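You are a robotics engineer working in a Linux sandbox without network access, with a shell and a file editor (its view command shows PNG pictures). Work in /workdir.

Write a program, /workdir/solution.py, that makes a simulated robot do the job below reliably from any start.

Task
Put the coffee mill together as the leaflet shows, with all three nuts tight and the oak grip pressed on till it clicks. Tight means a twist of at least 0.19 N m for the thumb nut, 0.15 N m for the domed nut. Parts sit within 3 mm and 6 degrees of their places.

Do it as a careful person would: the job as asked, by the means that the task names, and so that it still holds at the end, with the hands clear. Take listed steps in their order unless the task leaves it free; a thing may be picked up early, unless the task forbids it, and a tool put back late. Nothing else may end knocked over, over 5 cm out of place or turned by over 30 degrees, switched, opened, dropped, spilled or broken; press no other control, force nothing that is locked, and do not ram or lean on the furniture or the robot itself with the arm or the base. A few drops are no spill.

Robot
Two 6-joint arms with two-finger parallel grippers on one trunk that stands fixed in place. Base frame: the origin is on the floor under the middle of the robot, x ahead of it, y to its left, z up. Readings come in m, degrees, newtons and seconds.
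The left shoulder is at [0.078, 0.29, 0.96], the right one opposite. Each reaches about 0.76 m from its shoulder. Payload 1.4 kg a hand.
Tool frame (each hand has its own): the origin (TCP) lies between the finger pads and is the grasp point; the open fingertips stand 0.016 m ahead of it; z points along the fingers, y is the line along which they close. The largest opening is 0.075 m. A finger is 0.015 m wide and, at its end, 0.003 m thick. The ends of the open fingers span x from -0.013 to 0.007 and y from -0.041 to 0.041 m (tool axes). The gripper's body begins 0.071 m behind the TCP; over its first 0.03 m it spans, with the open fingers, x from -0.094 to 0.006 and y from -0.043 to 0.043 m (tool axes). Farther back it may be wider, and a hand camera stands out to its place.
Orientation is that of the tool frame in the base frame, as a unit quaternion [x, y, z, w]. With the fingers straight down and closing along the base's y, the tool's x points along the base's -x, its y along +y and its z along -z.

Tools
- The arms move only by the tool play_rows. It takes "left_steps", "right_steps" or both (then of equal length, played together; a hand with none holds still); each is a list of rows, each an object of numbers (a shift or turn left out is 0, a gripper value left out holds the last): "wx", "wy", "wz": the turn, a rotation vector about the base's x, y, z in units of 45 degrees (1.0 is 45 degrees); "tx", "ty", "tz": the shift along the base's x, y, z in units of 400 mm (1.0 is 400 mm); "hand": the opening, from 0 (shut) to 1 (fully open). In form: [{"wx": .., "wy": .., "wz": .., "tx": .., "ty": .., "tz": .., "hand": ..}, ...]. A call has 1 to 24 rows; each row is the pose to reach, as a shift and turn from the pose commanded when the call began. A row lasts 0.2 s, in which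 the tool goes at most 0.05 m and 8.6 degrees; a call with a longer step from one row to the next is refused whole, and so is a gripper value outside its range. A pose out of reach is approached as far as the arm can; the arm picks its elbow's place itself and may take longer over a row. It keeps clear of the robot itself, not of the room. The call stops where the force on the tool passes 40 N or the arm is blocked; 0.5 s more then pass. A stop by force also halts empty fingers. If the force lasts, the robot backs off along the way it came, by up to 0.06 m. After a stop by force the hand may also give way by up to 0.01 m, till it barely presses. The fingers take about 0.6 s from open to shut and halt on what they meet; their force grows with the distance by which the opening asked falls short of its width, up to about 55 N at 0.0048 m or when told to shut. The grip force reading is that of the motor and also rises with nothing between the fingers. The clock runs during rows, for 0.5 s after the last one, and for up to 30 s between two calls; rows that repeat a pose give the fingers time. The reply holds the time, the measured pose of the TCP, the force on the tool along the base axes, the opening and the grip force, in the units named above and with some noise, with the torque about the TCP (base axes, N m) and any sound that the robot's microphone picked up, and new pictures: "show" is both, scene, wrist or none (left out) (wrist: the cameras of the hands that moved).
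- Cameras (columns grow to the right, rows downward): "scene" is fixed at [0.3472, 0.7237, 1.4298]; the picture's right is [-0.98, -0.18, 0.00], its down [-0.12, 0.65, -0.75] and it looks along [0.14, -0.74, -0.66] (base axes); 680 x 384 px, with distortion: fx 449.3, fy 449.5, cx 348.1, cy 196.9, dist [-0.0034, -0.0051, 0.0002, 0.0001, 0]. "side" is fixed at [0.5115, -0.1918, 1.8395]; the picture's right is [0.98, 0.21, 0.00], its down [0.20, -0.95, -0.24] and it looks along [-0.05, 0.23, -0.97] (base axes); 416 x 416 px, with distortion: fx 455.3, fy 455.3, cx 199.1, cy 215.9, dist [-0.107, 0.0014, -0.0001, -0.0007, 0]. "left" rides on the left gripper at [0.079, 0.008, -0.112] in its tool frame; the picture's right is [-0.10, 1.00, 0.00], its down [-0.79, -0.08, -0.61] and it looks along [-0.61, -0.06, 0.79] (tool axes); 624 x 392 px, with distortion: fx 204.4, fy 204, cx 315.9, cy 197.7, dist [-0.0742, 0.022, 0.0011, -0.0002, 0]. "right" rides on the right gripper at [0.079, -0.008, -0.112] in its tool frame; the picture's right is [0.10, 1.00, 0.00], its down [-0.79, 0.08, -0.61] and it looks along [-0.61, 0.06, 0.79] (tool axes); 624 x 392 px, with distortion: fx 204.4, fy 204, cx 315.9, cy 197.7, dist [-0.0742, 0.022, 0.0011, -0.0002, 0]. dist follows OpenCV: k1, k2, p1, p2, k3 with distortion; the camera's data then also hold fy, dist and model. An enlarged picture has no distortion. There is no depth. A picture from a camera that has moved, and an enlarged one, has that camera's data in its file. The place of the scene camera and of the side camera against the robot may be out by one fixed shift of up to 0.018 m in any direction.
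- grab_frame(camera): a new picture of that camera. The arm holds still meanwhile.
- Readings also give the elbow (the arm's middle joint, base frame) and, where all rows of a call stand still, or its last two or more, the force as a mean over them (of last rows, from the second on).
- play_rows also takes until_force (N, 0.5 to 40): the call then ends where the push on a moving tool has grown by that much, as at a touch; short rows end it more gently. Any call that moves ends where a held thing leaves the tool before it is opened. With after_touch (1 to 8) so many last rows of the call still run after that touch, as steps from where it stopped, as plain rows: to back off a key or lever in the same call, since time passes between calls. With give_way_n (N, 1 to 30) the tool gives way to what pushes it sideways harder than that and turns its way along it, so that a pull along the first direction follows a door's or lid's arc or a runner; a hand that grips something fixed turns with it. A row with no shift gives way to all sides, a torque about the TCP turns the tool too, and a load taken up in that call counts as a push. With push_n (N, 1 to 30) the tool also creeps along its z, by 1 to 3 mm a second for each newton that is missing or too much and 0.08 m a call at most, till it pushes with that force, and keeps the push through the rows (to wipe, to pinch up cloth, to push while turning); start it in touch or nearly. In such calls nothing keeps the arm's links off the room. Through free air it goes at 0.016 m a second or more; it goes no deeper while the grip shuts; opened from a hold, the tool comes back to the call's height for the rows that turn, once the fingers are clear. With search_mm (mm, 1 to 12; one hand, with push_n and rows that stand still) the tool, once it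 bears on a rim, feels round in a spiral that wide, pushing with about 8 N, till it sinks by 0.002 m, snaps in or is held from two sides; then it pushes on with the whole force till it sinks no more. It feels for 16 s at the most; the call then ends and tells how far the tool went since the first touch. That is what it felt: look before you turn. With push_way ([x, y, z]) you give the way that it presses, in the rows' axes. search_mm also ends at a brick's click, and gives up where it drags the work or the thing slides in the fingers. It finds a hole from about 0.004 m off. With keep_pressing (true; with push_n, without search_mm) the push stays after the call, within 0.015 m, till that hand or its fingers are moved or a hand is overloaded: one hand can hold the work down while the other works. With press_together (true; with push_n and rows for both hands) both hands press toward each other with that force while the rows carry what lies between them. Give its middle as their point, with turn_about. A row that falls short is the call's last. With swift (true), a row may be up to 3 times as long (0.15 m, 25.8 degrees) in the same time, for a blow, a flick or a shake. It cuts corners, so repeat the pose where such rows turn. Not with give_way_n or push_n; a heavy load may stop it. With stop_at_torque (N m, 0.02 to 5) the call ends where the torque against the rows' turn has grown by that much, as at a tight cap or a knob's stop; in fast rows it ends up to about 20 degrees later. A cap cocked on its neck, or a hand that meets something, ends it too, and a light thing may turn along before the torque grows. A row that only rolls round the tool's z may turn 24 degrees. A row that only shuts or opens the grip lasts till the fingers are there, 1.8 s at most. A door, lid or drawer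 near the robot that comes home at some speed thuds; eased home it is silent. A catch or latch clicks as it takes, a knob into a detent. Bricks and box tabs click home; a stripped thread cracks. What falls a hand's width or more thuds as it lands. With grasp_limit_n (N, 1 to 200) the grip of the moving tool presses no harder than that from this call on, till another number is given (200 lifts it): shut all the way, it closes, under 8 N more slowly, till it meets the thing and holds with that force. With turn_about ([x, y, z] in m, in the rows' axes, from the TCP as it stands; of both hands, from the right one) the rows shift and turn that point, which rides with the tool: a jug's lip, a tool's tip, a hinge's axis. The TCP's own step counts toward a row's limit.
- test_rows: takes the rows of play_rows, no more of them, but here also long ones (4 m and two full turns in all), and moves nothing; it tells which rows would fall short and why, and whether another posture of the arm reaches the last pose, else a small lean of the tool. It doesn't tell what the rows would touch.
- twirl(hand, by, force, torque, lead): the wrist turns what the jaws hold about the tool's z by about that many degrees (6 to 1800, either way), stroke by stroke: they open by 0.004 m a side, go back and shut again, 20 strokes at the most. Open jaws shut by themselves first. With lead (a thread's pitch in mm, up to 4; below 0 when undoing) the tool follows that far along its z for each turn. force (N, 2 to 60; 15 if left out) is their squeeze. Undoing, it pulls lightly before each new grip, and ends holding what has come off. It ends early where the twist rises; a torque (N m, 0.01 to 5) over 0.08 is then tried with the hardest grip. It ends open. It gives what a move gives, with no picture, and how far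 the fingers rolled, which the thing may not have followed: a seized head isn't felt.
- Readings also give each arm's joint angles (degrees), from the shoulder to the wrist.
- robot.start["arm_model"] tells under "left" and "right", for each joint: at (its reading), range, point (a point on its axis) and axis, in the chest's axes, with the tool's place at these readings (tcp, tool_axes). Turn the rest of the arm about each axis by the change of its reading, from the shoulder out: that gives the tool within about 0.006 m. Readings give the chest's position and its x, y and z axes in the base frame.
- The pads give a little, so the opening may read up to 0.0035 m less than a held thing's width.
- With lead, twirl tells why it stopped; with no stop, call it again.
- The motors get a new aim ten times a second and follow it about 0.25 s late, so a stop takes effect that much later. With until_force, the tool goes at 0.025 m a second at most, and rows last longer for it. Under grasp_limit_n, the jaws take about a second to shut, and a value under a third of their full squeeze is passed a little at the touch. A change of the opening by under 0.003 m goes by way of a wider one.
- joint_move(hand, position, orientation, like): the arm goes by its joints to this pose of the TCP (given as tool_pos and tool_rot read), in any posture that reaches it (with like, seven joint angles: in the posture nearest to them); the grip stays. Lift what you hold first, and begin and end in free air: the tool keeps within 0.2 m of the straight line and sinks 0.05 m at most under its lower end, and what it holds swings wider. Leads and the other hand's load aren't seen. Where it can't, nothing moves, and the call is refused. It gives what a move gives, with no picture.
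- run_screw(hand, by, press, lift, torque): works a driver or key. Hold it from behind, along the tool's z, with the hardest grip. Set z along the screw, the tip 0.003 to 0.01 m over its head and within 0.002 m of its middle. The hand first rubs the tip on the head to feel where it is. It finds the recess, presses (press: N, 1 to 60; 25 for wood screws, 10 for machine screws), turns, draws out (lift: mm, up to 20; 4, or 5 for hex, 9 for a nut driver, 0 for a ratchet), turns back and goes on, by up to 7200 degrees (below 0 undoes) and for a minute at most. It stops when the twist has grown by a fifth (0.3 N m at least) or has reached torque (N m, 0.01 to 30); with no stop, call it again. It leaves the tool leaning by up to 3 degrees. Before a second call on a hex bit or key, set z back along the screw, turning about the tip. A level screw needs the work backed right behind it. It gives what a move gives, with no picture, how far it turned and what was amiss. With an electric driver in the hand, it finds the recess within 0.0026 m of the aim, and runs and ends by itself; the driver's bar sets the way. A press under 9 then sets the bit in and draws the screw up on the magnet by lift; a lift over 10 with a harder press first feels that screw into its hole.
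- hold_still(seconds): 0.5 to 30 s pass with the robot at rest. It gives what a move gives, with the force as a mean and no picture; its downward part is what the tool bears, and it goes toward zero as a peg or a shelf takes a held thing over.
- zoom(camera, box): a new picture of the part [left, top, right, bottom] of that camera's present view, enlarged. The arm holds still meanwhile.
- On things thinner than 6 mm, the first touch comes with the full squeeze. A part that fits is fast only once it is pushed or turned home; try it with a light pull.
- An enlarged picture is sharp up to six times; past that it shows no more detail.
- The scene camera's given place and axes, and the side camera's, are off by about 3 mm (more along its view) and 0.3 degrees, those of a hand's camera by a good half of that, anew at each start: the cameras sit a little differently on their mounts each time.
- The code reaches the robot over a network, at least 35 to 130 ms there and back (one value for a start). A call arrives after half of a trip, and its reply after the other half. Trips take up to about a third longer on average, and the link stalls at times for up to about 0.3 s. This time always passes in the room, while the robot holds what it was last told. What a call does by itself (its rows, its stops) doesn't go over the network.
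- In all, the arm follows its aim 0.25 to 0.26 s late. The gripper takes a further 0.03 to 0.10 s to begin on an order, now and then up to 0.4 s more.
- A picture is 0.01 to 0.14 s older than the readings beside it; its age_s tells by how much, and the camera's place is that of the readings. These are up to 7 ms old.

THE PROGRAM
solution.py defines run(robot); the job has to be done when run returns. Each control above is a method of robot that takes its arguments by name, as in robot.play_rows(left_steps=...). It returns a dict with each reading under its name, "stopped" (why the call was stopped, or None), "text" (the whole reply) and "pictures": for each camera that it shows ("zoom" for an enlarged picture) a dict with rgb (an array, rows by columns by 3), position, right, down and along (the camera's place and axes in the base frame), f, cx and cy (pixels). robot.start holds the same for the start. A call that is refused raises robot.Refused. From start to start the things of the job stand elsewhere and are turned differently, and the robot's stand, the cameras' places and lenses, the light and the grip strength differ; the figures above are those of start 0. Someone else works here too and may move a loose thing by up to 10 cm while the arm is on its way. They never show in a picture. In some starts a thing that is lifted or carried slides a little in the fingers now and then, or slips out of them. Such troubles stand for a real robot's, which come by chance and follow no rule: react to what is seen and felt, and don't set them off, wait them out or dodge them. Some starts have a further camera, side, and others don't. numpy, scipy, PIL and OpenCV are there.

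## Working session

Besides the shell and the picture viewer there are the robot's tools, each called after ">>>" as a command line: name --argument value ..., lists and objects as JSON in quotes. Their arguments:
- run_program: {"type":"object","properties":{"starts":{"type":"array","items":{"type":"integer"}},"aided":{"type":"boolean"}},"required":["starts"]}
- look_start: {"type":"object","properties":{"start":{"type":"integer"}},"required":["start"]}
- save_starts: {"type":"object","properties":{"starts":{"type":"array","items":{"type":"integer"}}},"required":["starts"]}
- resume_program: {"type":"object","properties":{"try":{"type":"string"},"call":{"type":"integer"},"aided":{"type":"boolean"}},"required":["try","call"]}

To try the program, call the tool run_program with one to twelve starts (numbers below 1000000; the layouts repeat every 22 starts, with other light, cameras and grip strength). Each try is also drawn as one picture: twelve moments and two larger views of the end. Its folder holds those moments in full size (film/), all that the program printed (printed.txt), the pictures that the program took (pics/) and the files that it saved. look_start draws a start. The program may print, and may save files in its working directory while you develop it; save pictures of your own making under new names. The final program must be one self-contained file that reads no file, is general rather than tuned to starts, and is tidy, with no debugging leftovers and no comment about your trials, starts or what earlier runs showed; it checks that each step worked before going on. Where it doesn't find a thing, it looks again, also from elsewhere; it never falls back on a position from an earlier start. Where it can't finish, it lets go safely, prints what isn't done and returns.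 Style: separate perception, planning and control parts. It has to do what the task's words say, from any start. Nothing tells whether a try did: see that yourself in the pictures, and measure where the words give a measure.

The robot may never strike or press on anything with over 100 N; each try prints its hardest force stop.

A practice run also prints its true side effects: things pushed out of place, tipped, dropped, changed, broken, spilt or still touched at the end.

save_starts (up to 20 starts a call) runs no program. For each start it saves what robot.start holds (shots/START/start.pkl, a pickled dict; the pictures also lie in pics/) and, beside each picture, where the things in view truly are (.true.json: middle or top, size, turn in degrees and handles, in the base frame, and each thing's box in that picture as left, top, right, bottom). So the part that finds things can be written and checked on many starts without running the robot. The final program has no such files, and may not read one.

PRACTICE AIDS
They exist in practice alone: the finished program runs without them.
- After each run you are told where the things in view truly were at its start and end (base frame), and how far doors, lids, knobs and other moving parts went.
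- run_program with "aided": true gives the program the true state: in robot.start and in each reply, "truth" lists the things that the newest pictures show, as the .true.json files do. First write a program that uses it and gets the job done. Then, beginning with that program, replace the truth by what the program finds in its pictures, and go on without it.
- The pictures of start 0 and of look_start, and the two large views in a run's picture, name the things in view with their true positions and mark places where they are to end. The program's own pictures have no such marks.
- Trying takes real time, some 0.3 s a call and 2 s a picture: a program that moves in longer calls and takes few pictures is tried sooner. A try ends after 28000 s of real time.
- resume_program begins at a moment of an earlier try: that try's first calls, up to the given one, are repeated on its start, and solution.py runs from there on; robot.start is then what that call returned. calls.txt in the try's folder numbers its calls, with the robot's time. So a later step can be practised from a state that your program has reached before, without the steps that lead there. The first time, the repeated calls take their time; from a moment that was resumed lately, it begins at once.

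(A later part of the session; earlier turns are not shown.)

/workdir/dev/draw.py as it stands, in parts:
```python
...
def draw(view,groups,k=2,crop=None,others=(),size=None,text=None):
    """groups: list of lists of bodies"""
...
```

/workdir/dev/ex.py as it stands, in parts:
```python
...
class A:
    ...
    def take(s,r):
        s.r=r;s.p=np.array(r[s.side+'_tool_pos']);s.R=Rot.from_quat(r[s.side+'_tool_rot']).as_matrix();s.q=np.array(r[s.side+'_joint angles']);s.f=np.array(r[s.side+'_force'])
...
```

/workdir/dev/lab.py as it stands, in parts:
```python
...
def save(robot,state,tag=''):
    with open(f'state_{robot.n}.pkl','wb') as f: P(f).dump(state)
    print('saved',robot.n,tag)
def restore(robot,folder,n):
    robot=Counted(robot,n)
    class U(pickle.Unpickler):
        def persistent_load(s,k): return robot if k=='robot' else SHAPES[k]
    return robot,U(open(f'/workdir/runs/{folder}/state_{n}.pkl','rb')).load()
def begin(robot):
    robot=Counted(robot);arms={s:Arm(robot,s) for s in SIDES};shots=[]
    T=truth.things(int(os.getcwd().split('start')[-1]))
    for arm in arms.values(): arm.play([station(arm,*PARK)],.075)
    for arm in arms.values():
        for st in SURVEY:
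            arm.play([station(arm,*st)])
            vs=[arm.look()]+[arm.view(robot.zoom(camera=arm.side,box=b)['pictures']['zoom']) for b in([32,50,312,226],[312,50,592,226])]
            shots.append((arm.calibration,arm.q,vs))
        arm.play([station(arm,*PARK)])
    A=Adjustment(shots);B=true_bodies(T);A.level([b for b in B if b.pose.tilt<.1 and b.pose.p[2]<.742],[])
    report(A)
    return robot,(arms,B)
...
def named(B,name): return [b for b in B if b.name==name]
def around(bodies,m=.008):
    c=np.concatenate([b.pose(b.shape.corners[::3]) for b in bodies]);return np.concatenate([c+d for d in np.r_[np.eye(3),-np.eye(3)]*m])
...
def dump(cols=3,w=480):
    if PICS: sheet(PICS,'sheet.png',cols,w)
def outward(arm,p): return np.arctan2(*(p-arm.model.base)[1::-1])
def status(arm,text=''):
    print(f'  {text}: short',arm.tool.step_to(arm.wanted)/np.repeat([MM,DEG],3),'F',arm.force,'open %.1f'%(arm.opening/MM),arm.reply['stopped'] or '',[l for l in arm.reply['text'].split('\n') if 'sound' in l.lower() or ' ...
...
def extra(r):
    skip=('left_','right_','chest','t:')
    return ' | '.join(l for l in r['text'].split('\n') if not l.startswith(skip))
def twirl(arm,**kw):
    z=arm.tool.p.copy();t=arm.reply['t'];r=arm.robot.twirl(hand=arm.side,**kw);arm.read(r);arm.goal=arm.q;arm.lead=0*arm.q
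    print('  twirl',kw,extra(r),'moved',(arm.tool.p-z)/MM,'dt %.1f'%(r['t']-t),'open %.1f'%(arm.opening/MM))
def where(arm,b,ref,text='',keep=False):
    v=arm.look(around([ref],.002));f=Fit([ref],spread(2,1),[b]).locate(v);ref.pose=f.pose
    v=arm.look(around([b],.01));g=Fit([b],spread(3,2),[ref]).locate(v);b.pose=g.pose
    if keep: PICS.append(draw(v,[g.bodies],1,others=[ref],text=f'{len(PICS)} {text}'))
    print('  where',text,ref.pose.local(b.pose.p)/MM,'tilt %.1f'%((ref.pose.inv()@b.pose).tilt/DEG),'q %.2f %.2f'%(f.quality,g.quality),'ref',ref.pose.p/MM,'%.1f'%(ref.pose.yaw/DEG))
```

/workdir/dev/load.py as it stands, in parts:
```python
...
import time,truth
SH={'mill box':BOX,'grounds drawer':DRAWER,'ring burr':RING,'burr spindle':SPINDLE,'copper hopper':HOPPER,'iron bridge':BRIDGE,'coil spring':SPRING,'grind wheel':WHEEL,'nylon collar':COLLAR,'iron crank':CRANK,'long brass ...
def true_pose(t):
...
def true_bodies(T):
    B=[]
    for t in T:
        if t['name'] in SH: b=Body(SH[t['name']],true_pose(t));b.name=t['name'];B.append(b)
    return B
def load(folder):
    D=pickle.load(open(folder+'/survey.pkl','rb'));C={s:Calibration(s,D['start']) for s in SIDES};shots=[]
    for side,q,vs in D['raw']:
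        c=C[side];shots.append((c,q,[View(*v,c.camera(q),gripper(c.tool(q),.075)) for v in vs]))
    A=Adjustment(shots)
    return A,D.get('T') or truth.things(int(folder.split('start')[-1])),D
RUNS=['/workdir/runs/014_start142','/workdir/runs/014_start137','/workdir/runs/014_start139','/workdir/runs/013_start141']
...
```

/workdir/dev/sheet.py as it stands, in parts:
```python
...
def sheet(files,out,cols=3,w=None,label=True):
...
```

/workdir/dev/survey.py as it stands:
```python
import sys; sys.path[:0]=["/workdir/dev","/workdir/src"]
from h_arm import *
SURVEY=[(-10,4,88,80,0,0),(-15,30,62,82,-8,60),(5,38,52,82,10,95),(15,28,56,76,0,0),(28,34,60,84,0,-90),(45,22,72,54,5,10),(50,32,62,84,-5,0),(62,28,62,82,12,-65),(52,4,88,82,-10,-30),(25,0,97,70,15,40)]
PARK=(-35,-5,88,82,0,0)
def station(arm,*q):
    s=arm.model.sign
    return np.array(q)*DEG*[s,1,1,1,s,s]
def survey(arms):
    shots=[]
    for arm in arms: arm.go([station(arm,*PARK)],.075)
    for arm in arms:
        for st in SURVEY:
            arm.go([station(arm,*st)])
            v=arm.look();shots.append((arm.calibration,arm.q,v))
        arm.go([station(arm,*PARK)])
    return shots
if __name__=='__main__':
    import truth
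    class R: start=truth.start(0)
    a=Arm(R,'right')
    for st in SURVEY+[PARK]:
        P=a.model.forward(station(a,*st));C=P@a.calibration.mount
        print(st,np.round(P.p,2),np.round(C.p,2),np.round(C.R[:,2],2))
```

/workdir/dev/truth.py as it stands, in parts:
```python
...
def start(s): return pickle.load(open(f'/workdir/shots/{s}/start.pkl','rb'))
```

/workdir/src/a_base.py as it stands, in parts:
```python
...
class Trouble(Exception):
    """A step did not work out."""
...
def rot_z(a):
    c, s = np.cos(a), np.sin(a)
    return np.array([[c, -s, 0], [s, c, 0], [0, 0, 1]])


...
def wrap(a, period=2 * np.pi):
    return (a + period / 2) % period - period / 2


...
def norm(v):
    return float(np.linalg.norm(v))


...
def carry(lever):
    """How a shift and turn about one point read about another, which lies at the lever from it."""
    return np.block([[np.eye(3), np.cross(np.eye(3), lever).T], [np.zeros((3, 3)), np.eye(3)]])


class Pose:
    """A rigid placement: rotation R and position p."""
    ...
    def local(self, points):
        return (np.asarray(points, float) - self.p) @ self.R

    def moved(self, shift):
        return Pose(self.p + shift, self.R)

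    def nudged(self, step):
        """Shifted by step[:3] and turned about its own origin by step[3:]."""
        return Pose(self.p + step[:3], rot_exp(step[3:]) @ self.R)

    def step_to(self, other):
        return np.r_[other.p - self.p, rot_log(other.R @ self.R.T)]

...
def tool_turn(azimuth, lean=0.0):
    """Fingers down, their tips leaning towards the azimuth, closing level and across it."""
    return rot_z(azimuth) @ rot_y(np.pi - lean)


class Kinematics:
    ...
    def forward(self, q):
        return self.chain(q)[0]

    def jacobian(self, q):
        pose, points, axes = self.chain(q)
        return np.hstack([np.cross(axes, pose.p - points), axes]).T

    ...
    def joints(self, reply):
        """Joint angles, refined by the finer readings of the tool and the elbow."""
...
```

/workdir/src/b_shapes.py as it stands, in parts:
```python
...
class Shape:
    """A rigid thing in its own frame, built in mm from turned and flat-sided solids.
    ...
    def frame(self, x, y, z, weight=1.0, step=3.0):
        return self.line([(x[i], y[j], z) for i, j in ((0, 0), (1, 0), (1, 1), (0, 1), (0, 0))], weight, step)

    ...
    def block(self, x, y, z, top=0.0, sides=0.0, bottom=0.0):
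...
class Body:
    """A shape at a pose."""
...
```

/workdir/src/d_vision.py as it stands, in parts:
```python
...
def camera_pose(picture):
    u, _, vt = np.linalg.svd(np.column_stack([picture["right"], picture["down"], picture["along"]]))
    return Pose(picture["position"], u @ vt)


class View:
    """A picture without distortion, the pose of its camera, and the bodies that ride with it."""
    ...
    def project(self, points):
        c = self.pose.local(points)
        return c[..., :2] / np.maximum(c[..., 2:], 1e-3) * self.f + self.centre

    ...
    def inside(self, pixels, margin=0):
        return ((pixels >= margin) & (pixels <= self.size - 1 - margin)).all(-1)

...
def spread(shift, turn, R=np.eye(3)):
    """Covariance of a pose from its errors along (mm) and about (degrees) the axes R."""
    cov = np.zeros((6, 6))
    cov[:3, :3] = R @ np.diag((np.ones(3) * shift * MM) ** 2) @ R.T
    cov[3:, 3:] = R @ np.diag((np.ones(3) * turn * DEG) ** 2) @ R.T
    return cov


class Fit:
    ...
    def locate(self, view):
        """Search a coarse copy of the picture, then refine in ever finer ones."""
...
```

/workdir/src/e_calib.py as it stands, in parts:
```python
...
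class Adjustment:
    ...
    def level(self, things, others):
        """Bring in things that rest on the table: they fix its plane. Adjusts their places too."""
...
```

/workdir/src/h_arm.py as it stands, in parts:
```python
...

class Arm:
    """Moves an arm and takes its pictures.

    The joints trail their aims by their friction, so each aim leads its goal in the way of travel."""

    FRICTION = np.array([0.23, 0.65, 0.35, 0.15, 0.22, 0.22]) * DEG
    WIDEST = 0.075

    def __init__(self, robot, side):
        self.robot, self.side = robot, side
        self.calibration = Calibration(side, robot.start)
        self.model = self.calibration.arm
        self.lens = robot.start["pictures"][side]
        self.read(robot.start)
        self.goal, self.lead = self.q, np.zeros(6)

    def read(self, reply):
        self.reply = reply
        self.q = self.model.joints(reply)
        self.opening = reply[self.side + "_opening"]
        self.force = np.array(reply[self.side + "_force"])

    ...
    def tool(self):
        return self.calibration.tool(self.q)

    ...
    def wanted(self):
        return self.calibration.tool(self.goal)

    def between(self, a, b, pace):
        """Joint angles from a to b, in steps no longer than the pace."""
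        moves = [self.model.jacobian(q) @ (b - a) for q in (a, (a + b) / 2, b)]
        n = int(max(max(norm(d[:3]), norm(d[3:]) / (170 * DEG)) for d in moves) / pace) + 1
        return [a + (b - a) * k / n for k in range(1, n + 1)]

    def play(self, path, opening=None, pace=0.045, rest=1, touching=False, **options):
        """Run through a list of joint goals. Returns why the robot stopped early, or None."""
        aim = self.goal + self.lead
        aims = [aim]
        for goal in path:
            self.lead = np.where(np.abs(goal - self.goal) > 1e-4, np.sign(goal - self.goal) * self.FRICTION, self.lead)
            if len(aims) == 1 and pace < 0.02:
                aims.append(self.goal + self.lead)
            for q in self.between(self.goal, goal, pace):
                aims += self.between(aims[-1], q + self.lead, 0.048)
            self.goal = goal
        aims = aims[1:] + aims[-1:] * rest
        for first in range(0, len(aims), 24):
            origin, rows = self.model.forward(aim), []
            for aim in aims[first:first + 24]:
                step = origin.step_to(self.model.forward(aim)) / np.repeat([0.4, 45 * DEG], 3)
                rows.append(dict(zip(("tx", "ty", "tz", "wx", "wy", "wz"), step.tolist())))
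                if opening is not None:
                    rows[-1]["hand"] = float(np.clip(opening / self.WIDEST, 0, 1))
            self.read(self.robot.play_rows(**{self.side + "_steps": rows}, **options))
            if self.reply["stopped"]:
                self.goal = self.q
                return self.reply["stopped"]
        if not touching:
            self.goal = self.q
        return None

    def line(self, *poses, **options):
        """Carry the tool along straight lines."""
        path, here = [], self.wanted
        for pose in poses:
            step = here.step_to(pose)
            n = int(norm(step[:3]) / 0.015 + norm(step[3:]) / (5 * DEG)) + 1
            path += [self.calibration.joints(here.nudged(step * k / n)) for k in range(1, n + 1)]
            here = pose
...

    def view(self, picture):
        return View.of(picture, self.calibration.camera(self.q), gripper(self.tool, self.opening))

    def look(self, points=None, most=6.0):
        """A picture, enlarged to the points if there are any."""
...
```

View /workdir/dev/v.png

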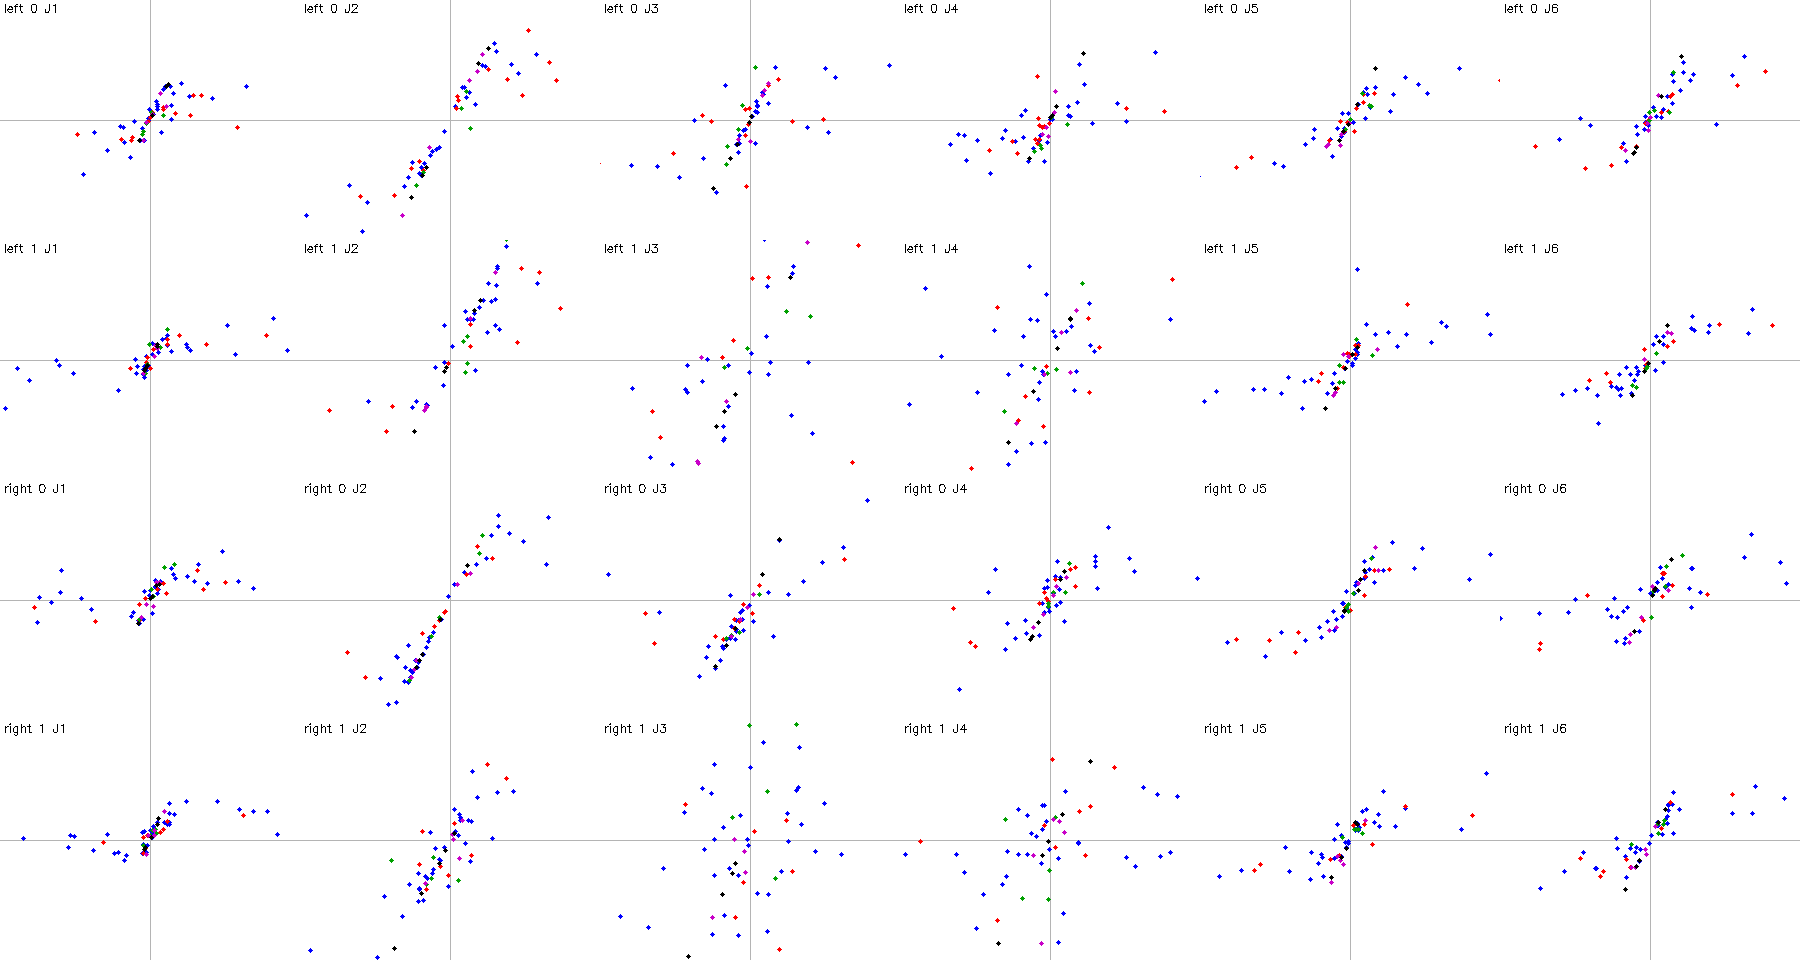

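```bash
cd /workdir; python3 - <<'EOF'
s=open('src/h_arm.py').read()
i=s.index('    def between(');j=s.index('    def view(')
s=s[:i]+'''    def between(self, a, b, pace):
        """Joint angles from a to b, in steps no longer than the pace."""
        n = max(paces(self.model.jacobian(q) @ (b - a), pace) for q in (a, (a + b) / 2, b))
        return [a + (b - a) * k / n for k in range(1, n + 1)]

    def play(self, path, opening=None, pace=0.045, rest=1, touching=False, **options):
        """Run through a list of joint goals. Returns why the robot stopped early, or None."""
        moving = np.ptp([self.goal, *path], axis=0) > 0.04 * DEG
        longest = 0.144 if options.get("swift") else 0.048
        aims, lead = [self.aim], np.zeros(6)
        for goal in path or [self.goal]:
            lead = np.sign(goal - self.goal) * self.FRICTION * moving
            if len(aims) == 1 and pace < 0.02:
                aims += self.between(self.aim, self.goal + lead, longest)
            for q in self.between(self.goal, goal, pace):
                aims += self.between(aims[-1], q + lead, longest)
            self.goal = goal
        aims = aims[1:] + aims[-1:] * rest
        for first in range(0, len(aims), 24):
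            origin, rows = self.model.forward(self.aim), []
            for self.aim in aims[first:first + 24]:
                step = origin.step_to(self.model.forward(self.aim)) / np.repeat([0.4, 45 * DEG], 3)
                rows.append(dict(zip(("tx", "ty", "tz", "wx", "wy", "wz"), step.tolist())))
                if opening is not None:
                    rows[-1]["hand"] = float(np.clip(opening / self.WIDEST, 0, 1))
            self.read(self.robot.play_rows(**{self.side + "_steps": rows}, **options))
            if self.reply["stopped"]:
                self.lose_aim()
                return self.reply["stopped"]
        if not touching:
            miss = self.q - self.goal
            self.aim = self.aim + np.where(np.abs(miss) > self.FRICTION, miss, 0.5 * miss * moving)
            self.goal = self.q
        return None

    def lose_aim(self):
        self.goal = self.aim = self.q

    def line(self, *poses, pace=0.04, **options):
        """Carry the tool along straight lines."""
        path, here = [], self.wanted
        for pose in poses:
            step = here.step_to(pose)
            n = paces(step, pace)
            path += [self.calibration.joints(here.nudged(step * k / n)) for k in range(1, n + 1)]
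            here = pose
        if any(q is None for q in path):
            raise Trouble("the arm does not reach")
        return self.play(path, pace=1.1 * pace, **options)

    def nudge(self, point, shift, **options):
        """Move a point near the tool sideways by a little, with the wrist, whose friction is least."""
        J = (carry(point - self.tool.p) @ self.model.jacobian(self.q))[:2, 3:5]
        step = np.linalg.solve(J.T @ J + 1e-4 * np.eye(2), J.T @ shift[:2])
        return self.play([self.goal + np.r_[0, 0, 0, step, 0]], **options)

    def grip(self, opening, force=200, touching=True):
        return self.play([], opening, touching=touching, grasp_limit_n=force)

'''+s[j:]
s=s.replace("self.goal, self.lead = self.q, np.zeros(6)","self.goal = self.aim = self.q")
s=s.replace('''class Arm:''','''def paces(step, pace):
    """How many rows a shift and turn take."""
    return int(max(norm(step[:3]), norm(step[3:]) / (170 * DEG)) / pace) + 1


class Arm:''')
open('src/h_arm.py','w').write(s)
s=open('dev/lab.py').read()
s=s.replace("arm.goal=arm.q;arm.lead=0*arm.q","arm.lose_aim()")
open('dev/lab.py','w').write(s)
EOF
cat > solution.py <<'EOF'
import sys; sys.path[:0]=['/workdir/dev','/workdir/src']
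from lab import *
def run(robot):
    robot,((arms,B),rel)=restore(robot,'015_start3',103)
    for a in arms.values(): a.aim=a.goal+a.lead
    try:
        arm=arms['left'];box=named(B,'mill box')[0]
        nut=max(named(B,'thumb nut'),key=lambda b:b.pose.p[2])
        arm.line(arm.wanted.moved(-UP*.002),pace=.002,touching=True)
        arm.grip(.036);az=outward(arm,box.pose.p)
        for k in range(14):
            t=arm.reply['t'];z=box.pose.local(nut.pose.p)[2]
            T=lambda a,dz=0:Pose(box.pose([.054,0,z+.014+dz]),box.pose.R@rot_z(-box.pose.yaw)@tool_turn(az+a*DEG))
            arm.line(T(90),pace=.09 if k else .04,swift=True)
            v=arm.look(around([nut],.012));g=Fit([nut],spread(2,1),[box]).locate(v);off=arm.tool.local(g.pose.p)/MM
            box.pose=box.pose.moved((g.pose.p-box.pose([.054,0,z]))*[1,1,0]);nut.pose=g.pose
            arm.grip(0,12)
            s=arm.line(T(0),T(-90,-.0005),pace=.04 if k%2 else .08,touching=True,swift=True,stop_at_torque=.12)
            print(k,'z %.1f'%(z/MM),'nut in tool',off,'short',arm.tool.step_to(T(-90))/np.repeat([MM,DEG],3),'F',arm.force,'Tq',arm.reply['left_ft_torque'],s,extra(arm.reply),'dt %.1f'%(arm.reply['t']-t))
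            arm.grip(.036)
            if s and z<.1415: break
        where(arm,nut,box,keep=True);save(robot,((arms,B),rel))
        twirl(arm,by=200,force=15,torque=.25,lead=1.0);where(arm,nut,box,keep=True)
    finally: dump()
EOF
```

```text
(no output)
```

>>> resume_program --try "015_start3" --call 103

```text
start 3: the program ran to its end; ended at 273 s after 78 calls; force stops 0; side effects: none; picture: runs/018_start3/film.png
truly, at the start (base frame, m): mill box middle [0.386, 0.197, 0.816], turned -50.0 degrees; grounds drawer middle [0.222, 0.277, 0.763], turned -42.0 degrees; ring burr middle [0.456, 0.366, 0.75], turned -115.0 degrees; burr spindle middle [0.594, 0.206, 0.82], turned -49.0 degrees; copper hopper middle [0.326, 0.496, 0.76], turned -123.0 degrees; iron bridge middle [0.782, 0.161, 0.748], turned 42.0 degrees; coil spring middle [0.356, 0.364, 0.748], turned -61.0 degrees; grind wheel middle [0.43, 0.019, 0.746], turned -128.0 degrees; nylon collar middle [0.568, -0.064, 0.745], turned -171.0 degrees; iron crank middle [0.514, -0.024, 0.757], turned 27.0 degrees; long brass spacer middle [0.569, 0.074, 0.761], turned 174.0 degrees; long brass spacer middle [0.633, 0.106, 0.761], turned -109.0 degrees; domed nut middle [0.264, 0.07, 0.751], turned -67.0 degrees; oak grip middle [0.517, 0.125, 0.758], turned 27.0 degrees; thumb nut middle [0.461, 0.105, 0.746], turned 27.0 degrees; thumb nut middle [0.586, 0.294, 0.746], turned 67.0 degrees
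truly, at the end (base frame, m): mill box middle [0.386, 0.197, 0.816], turned -50.0 degrees; grounds drawer middle [0.222, 0.277, 0.763], turned -42.0 degrees; ring burr middle [0.456, 0.366, 0.75], turned -115.0 degrees; burr spindle middle [0.594, 0.206, 0.82], turned -49.0 degrees; copper hopper middle [0.326, 0.496, 0.76], turned -123.0 degrees; iron bridge middle [0.782, 0.161, 0.748], turned 42.0 degrees; coil spring middle [0.356, 0.364, 0.748], turned -61.0 degrees; grind wheel middle [0.43, 0.019, 0.746], turned -128.0 degrees; nylon collar middle [0.568, -0.064, 0.745], turned -171.0 degrees; iron crank middle [0.514, -0.024, 0.757], turned 27.0 degrees; long brass spacer middle [0.569, 0.074, 0.761], turned 174.0 degrees; long brass spacer middle [0.633, 0.106, 0.761], turned -109.0 degrees; domed nut middle [0.264, 0.07, 0.751], turned -67.0 degrees; oak grip middle [0.517, 0.125, 0.758], turned 27.0 degrees; thumb nut middle [0.422, 0.157, 0.888], turned 42.0 degrees; thumb nut middle [0.586, 0.294, 0.746], turned 67.0 degrees
bout the tool's z of: [30.0, -210.0] dt 11.5
4 z 145.1 nut in tool [-0.24 -0.37 13.89] short [ 0.22  2.06  0.26 -0.   -0.23  0.01] F [ 0.2 -0.7 -0.2] Tq [0.03, 0.05, 0.05] None left joints allow a turn about the tool's z of: [30.0, -210.0] dt 8.0
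5 z 144.3 nut in tool [ 0.46  0.83 15.54] short [ 0.29  1.9  -0.16  0.03 -0.22 -0.17] F [ 1.  -0.2  0.4] Tq [-0.07, -0.07, 0.05] None left joints allow a turn about the tool's z of: [30.0, -210.0] dt 11.7
6 z 144.2 nut in tool [ 0.18 -0.56 13.53] short [ 0.53  2.78  1.53 -0.03 -0.35 -0.05] F [ 0.5 -0.6  0. ] Tq [0.03, 0.02, 0.07] None left joints allow a turn about the tool's z of: [30.0, -210.0] dt 8.2
7 z 143.1 nut in tool [-0.19 -0.34 15.02] short [ 0.36  2.22 -0.63 -0.01 -0.26  0.08] F [ 0.9 -0.1  1.1] Tq [-0.08, -0.04, 0.02] None left joints allow a turn about the tool's z of: [30.0, -210.0] dt 12.0
8 z 142.9 nut in tool [-0.53 -0.34 14.16] short [ 0.5   1.75  1.41 -0.15 -0.18  0.3 ] F [ 0.6 -0.8  0.3] Tq [0.01, -0.01, 0.05] None left joints allow a turn about the tool's z of: [30.0, -210.0] dt 8.0
9 z 142.1 nut in tool [ 0.53 -1.25 15.13] short [ 0.46  1.98 -0.57  0.26 -0.39  0.12] F [-1.1  0.2 -0.1] Tq [0.05, -0.08, 0.06] None left joints allow a turn about the tool's z of: [30.0, -210.0] dt 12.1
10 z 141.8 nut in tool [ 0.44  0.29 14.23] short [ 0.04  2.32  1.44 -0.07 -0.46 -0.16] F [-0.4  0.  -0.2] Tq [-0.07, -0.11, 0.03] None left joints allow a turn about the tool's z of: [30.0, -210.0] dt 8.4
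11 z 141.3 nut in tool [ 0.35 -0.13 14.07] short [ 0.54  2.93 -1.58  0.33 -0.24 -0.84] F [ 1.  -1.2  0.5] Tq [0.03, 0.03, 0.14] None left joints allow a turn about the tool's z of: [30.0, -210.0] dt 12.3
12 z 140.6 nut in tool [ 0.26  0.13 13.82] short [   0.04    1.94   -0.08   -1.89   -1.03 -156.31] F [ 1.  -0.4  1.9] Tq [-0.04, -0.02, -0.04] stopped in row 3 (left hand): the torque grew by the amount asked; the commanded pose is now the measured one left joints allow a turn about the tool's z of: [190.0, -50.0] | stopped in row 3 (left hand): the torque grew by the amount asked; the commanded pose is now the measured one dt 5.8
  where  [ 53.88   0.1  139.8 ] tilt 1.0 q 0.78 0.78 ref [387.6  198.58 740.28] -49.4
saved 178 
  twirl {'by': 200, 'force': 15, 'torque': 0.25, 'lead': 1.0} fingers rolled: 186.0 | strokes: 4 | stopped: the twist at the wrist rose to the torque asked for moved [  0.98   2.08 -10.57] dt 29.0 open 37.0
  where  [ 53.98   0.06 139.94] tilt 0.9 q 0.78 0.74 ref [388.02 199.11 740.29] -49.5
```

```bash
cd /workdir; head -1 runs/018_start3/calls.txt; tail -1 runs/018_start3/calls.txt; cat > solution.py <<'EOF'
import sys; sys.path[:0]=['/workdir/dev','/workdir/src']
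from lab import *
def run(robot):
    robot,((arms,B),rel)=restore(robot,'018_start3',178)
    try:
        arm=arms['left'];box=named(B,'mill box')[0]
        nut=max(named(B,'thumb nut'),key=lambda b:b.pose.p[2]);az=outward(arm,box.pose.p)
        T=lambda a,dz=0:Pose(nut.pose.p+UP*(.013+dz),tool_turn(az+a*DEG))
        arm.line(T(60));arm.grip(0,200);status(arm,'grip');y0=arm.tool.yaw
        for a in range(55,-30,-6):
            arm.line(T(a),pace=.02,touching=True,rest=3)
            print(a,'turn %.1f lag %.2f'%(wrap(arm.tool.yaw-y0)/DEG,arm.tool.step_to(arm.wanted)[5]/DEG),'Tz %.2f'%arm.reply['left_ft_torque'][2],'F',arm.force,'gf',arm.reply['left_grip_force'],extra(arm.reply)[70:])
        arm.grip(.036);where(arm,nut,box,keep=True)
        arm.line(T(0),pace=.04);arm.grip(0,200)
        for d in([0,0,.01],[0,0,.01],[0,0,-.02],[0,-.01,0],[0,-.01,0],[0,-.02,0],[0,-.02,0]):
            arm.line(arm.wanted.moved(np.array(d)),pace=.005,touching=True,rest=3);status(arm,str(d))
        where(arm,nut,box,keep=True)
        arm.grip(.036);arm.line(arm.wanted.moved(UP*.05))
    finally: dump()
EOF
```

```text
1 1.8 s play_rows
181 272.4 s zoom
```

>>> resume_program --try "018_start3" --call 178

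```text
start 3: the program ran to its end; ended at 292 s after 33 calls; force stops 0; side effects: none; picture: runs/019_start3/film.png
truly, at the start (base frame, m): mill box middle [0.386, 0.197, 0.816], turned -50.0 degrees; grounds drawer middle [0.222, 0.277, 0.763], turned -42.0 degrees; ring burr middle [0.456, 0.366, 0.75], turned -115.0 degrees; burr spindle middle [0.594, 0.206, 0.82], turned -49.0 degrees; copper hopper middle [0.326, 0.496, 0.76], turned -123.0 degrees; iron bridge middle [0.782, 0.161, 0.748], turned 42.0 degrees; coil spring middle [0.356, 0.364, 0.748], turned -61.0 degrees; grind wheel middle [0.43, 0.019, 0.746], turned -128.0 degrees; nylon collar middle [0.568, -0.064, 0.745], turned -171.0 degrees; iron crank middle [0.514, -0.024, 0.757], turned 27.0 degrees; long brass spacer middle [0.569, 0.074, 0.761], turned 174.0 degrees; long brass spacer middle [0.633, 0.106, 0.761], turned -109.0 degrees; domed nut middle [0.264, 0.07, 0.751], turned -67.0 degrees; oak grip middle [0.517, 0.125, 0.758], turned 27.0 degrees; thumb nut middle [0.461, 0.105, 0.746], turned 27.0 degrees; thumb nut middle [0.586, 0.294, 0.746], turned 67.0 degrees
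truly, at the end (base frame, m): mill box middle [0.438, 0.184, 0.816], turned -115.0 degrees; grounds drawer middle [0.222, 0.277, 0.763], turned -42.0 degrees; ring burr middle [0.456, 0.366, 0.75], turned -115.0 degrees; burr spindle middle [0.594, 0.206, 0.82], turned -49.0 degrees; copper hopper middle [0.326, 0.496, 0.76], turned -123.0 degrees; iron bridge middle [0.782, 0.161, 0.748], turned 42.0 degrees; coil spring middle [0.356, 0.364, 0.748], turned -61.0 degrees; grind wheel middle [0.43, 0.019, 0.746], turned -128.0 degrees; nylon collar middle [0.568, -0.064, 0.745], turned -171.0 degrees; iron crank middle [0.514, -0.024, 0.757], turned 27.0 degrees; long brass spacer middle [0.569, 0.074, 0.761], turned 174.0 degrees; long brass spacer middle [0.633, 0.106, 0.761], turned -109.0 degrees; domed nut middle [0.264, 0.07, 0.751], turned -67.0 degrees; oak grip middle [0.517, 0.125, 0.758], turned 27.0 degrees; thumb nut middle [0.417, 0.134, 0.888], turned -29.0 degrees; thumb nut middle [0.586, 0.294, 0.746], turned 67.0 degrees
  grip: short [-1.26  0.45 -0.29  0.2   0.1  -0.22] F [ 0.5  0.1 -0.1] open 23.6  []
55 turn -84.9 lag -1.12 Tz 0.21 F [-2.4  0.3  0.1] gf 53.3 
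49 turn -38.3 lag -1.86 Tz 0.29 F [-1.7 -0.6  0.2] gf 54.0 
43 turn -48.9 lag -1.77 Tz 0.25 F [-2.  -0.8 -0.2] gf 54.3 
37 turn -60.5 lag -1.91 Tz 0.31 F [-2.5  0.   0.9] gf 54.2 
31 turn -66.2 lag -1.99 Tz 0.28 F [-3.   1.5 -0.4] gf 53.7 
25 turn -69.8 lag -2.19 Tz 0.31 F [-1.4  1.  -0.8] gf 53.8 
19 turn -67.7 lag -2.26 Tz 0.30 F [-3.4  2.2 -0.3] gf 53.9 
13 turn -70.1 lag -2.59 Tz 0.30 F [-2.2  2.   0.2] gf 54.2 
7 turn -76.2 lag -2.30 Tz 0.28 F [-1.1  0.8 -0.3] gf 53.9 
1 turn -72.9 lag -2.76 Tz 0.30 F [-2.9  1.5  0.5] gf 54.1 
-5 turn -77.4 lag -2.35 Tz 0.33 F [-2.4  2.3 -1.7] gf 53.7 
-11 turn -90.5 lag -2.40 Tz 0.32 F [ 1.8  1.  -0.4] gf 54.2 
-17 turn -88.2 lag -3.12 Tz 0.37 F [-0.3  0.5  0.3] gf 53.8 
-23 turn -91.3 lag -1.72 Tz 0.22 F [-0.4  2.6 -0.2] gf 54.2 
-29 turn -90.4 lag -2.71 Tz 0.29 F [ 0.2  1.7 -0.2] gf 54.1 
  where  [ 42.82   2.92 139.62] tilt 0.3 q 0.12 0.73 ref [390.21 198.71 741.12] -50.1
  [0, 0, 0.01]: short [ 1.6   1.67  8.18  0.08 -0.33  0.27] F [-1.4  1.4 -7.1] open 23.8  []
  [0, 0, 0.01]: short [ 0.94  5.15  9.75  1.31 -0.76  0.16] F [-1.4  0.2 -8.8] open 23.8  []
  [0, 0, -0.02]: short [ 3.13  9.12 -0.34  0.44 -0.77  0.24] F [ 0.2 -3.7  2. ] open 23.8  []
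  [0, -0.01, 0]: short [ 4.28  1.76  0.36  0.13 -0.78  0.35] F [-1.6 -1.1 -3. ] open 23.8  []
  [0, -0.01, 0]: short [ 3.84 -5.05 -0.52 -0.33 -1.29 -0.05] F [-2.1  3.3 -1.9] open 23.8  []
  [0, -0.02, 0]: short [  5.29 -15.38  -2.16  -2.9   -1.41  -0.83] F [-1.8  4.9 -0.7] open 23.8  []
  [0, -0.02, 0]: short [  4.   -19.11  -2.18  -3.83  -1.27  -1.06] F [-1.5  5.4 -0.9] open 23.8  []
  where  [ 39.82  -4.82 135.74] tilt 0.5 q 0.10 0.16 ref [391.67 199.95 741.81] -50.4
```

```bash
cd /workdir/dev; python3 - <<'EOF'
from lab import *
ims=[]
CH=Shape().block((-60,125),(-385,385),(915,958),1,1,1)
for s,c in((1,'scene'),(8,'scene'),(0,'side')):
    p=truth.start(s)['pictures'][c];v=View.of(p,camera_pose(p));im=draw(v,[[Body(CH,Pose())]],1);ims.append(im)
D=pickle.load(open(RUNS[0]+'/survey.pkl','rb'));A,T,D=load(RUNS[0]);B=true_bodies(T);A.level([b for b in B if b.pose.tilt<.1],[])
d=named(B,'grounds drawer')[0];i=[t['name'] for t in D['T']].index('grounds drawer');n=0
for k,j,rgb,f,c in D['close']:
    if j==i:
        v=View(rgb,f,c,A.views[k].pose);f=Fit([d],spread(2,1)).locate(v)
        if v.inside(v.project(d.pose([0,-.03,.02])),10) and n<3:
            K=Shape().frame((-9,9),(-30,-20),23,1,1).frame((-5,5),(-20,-9.4),23,1,1);K.solids=[np.zeros((1,3))]
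            ims.append(draw(v,[[Body(K,f.pose)]],3,crop=90,size=(680,384)));n+=1
sheet(ims,'v.png',3)
EOF
```

```text
(no output)
```

View /workdir/dev/v.png

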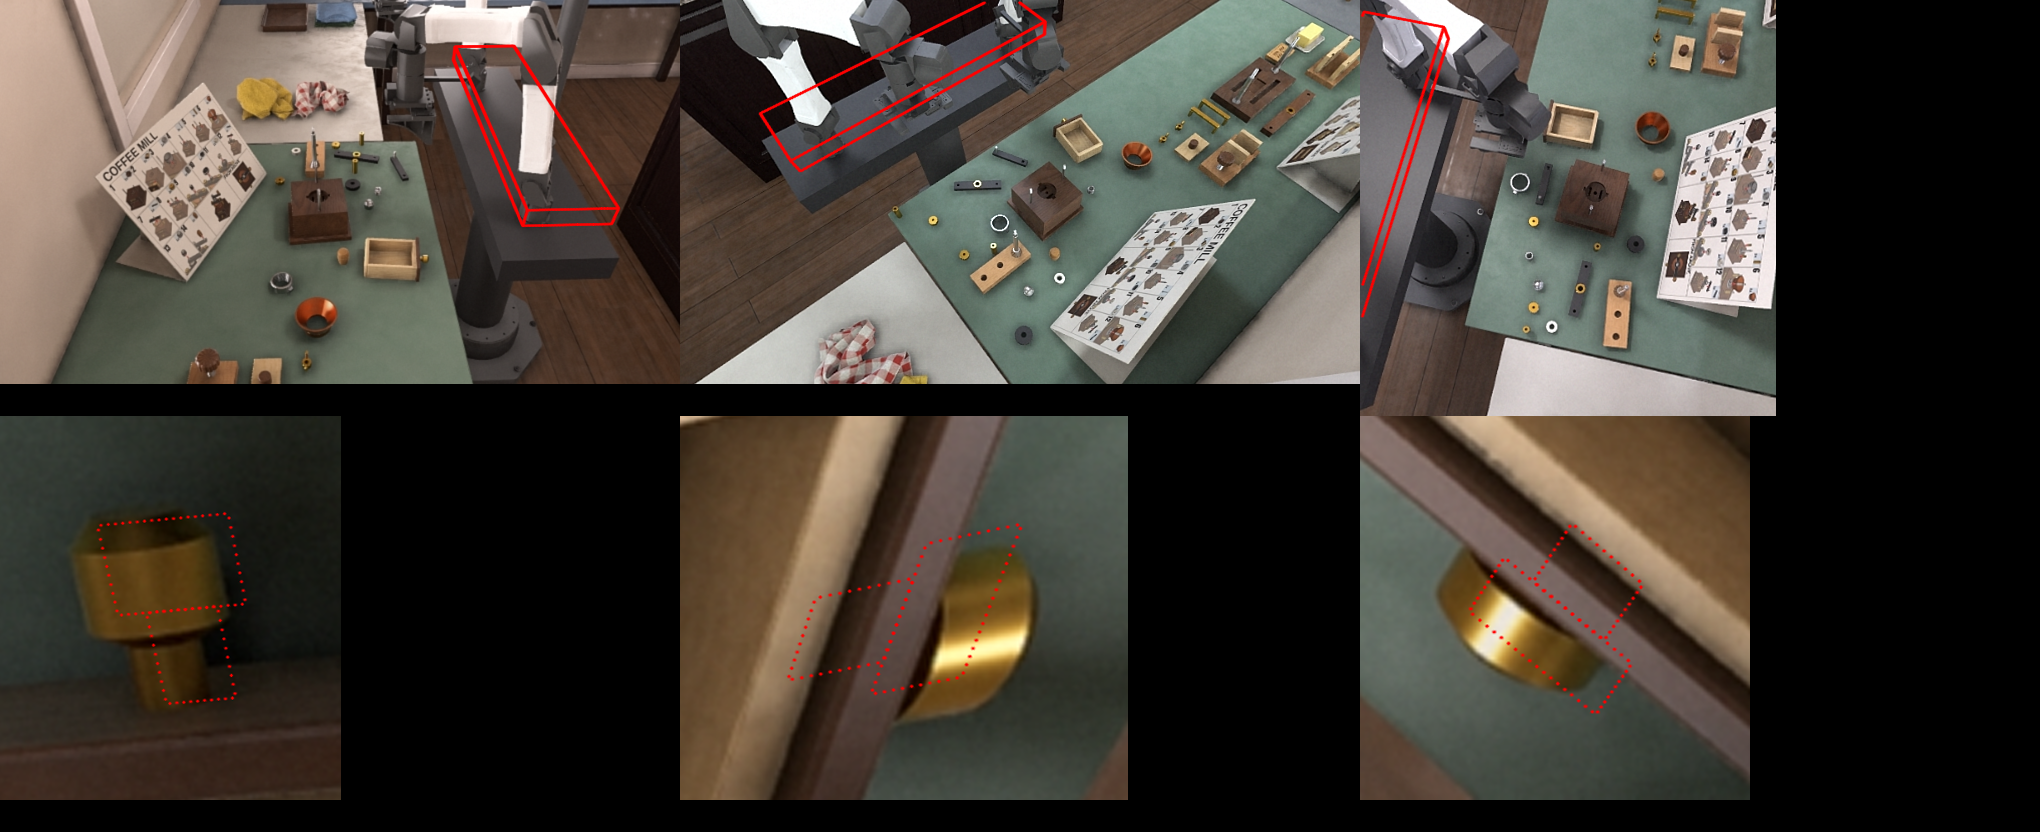

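```bash
cd /workdir/dev; python3 - <<'EOF'
from lab import *
from scipy.optimize import least_squares
V=[View.of(p,camera_pose(p)) for p in(truth.start(s)['pictures']['scene'] for s in(1,8))]
def f(x):
    a,b,y,z,z0=x
    return np.r_[(V[0].project(np.array([[a,y,z],[b,y,z],[a,y,z0]]))-[[498,259],[617,259],[499,277]]).ravel(),(V[1].project(np.array([[b,-y,z],[a,-y,z],[a,-y,z0]]))-[[82,147],[126,197],[130,212]]).ravel()]
r=least_squares(f,[.12,-.06,.38,.9,.86]);print(r.x*1000,r.fun)
print(truth.start(0)['arm_model']['left']['point'][:2],[truth.start(s)['chest position'][2] for s in range(0,20,3)])
EOF
```

```text
[166.05 -71.72 427.39 858.29 811.15] [ 4.46  0.96 -0.67 -1.66 -0.81 -1.82  3.22 -3.29 -3.58  6.8   1.96  0.67]
[[0.06, 0.3, -0.0409], [0.0776, 0.2904, 0.0]] [0.96, 0.96, 0.96, 0.96, 0.96, 0.9601, 0.9602]
```

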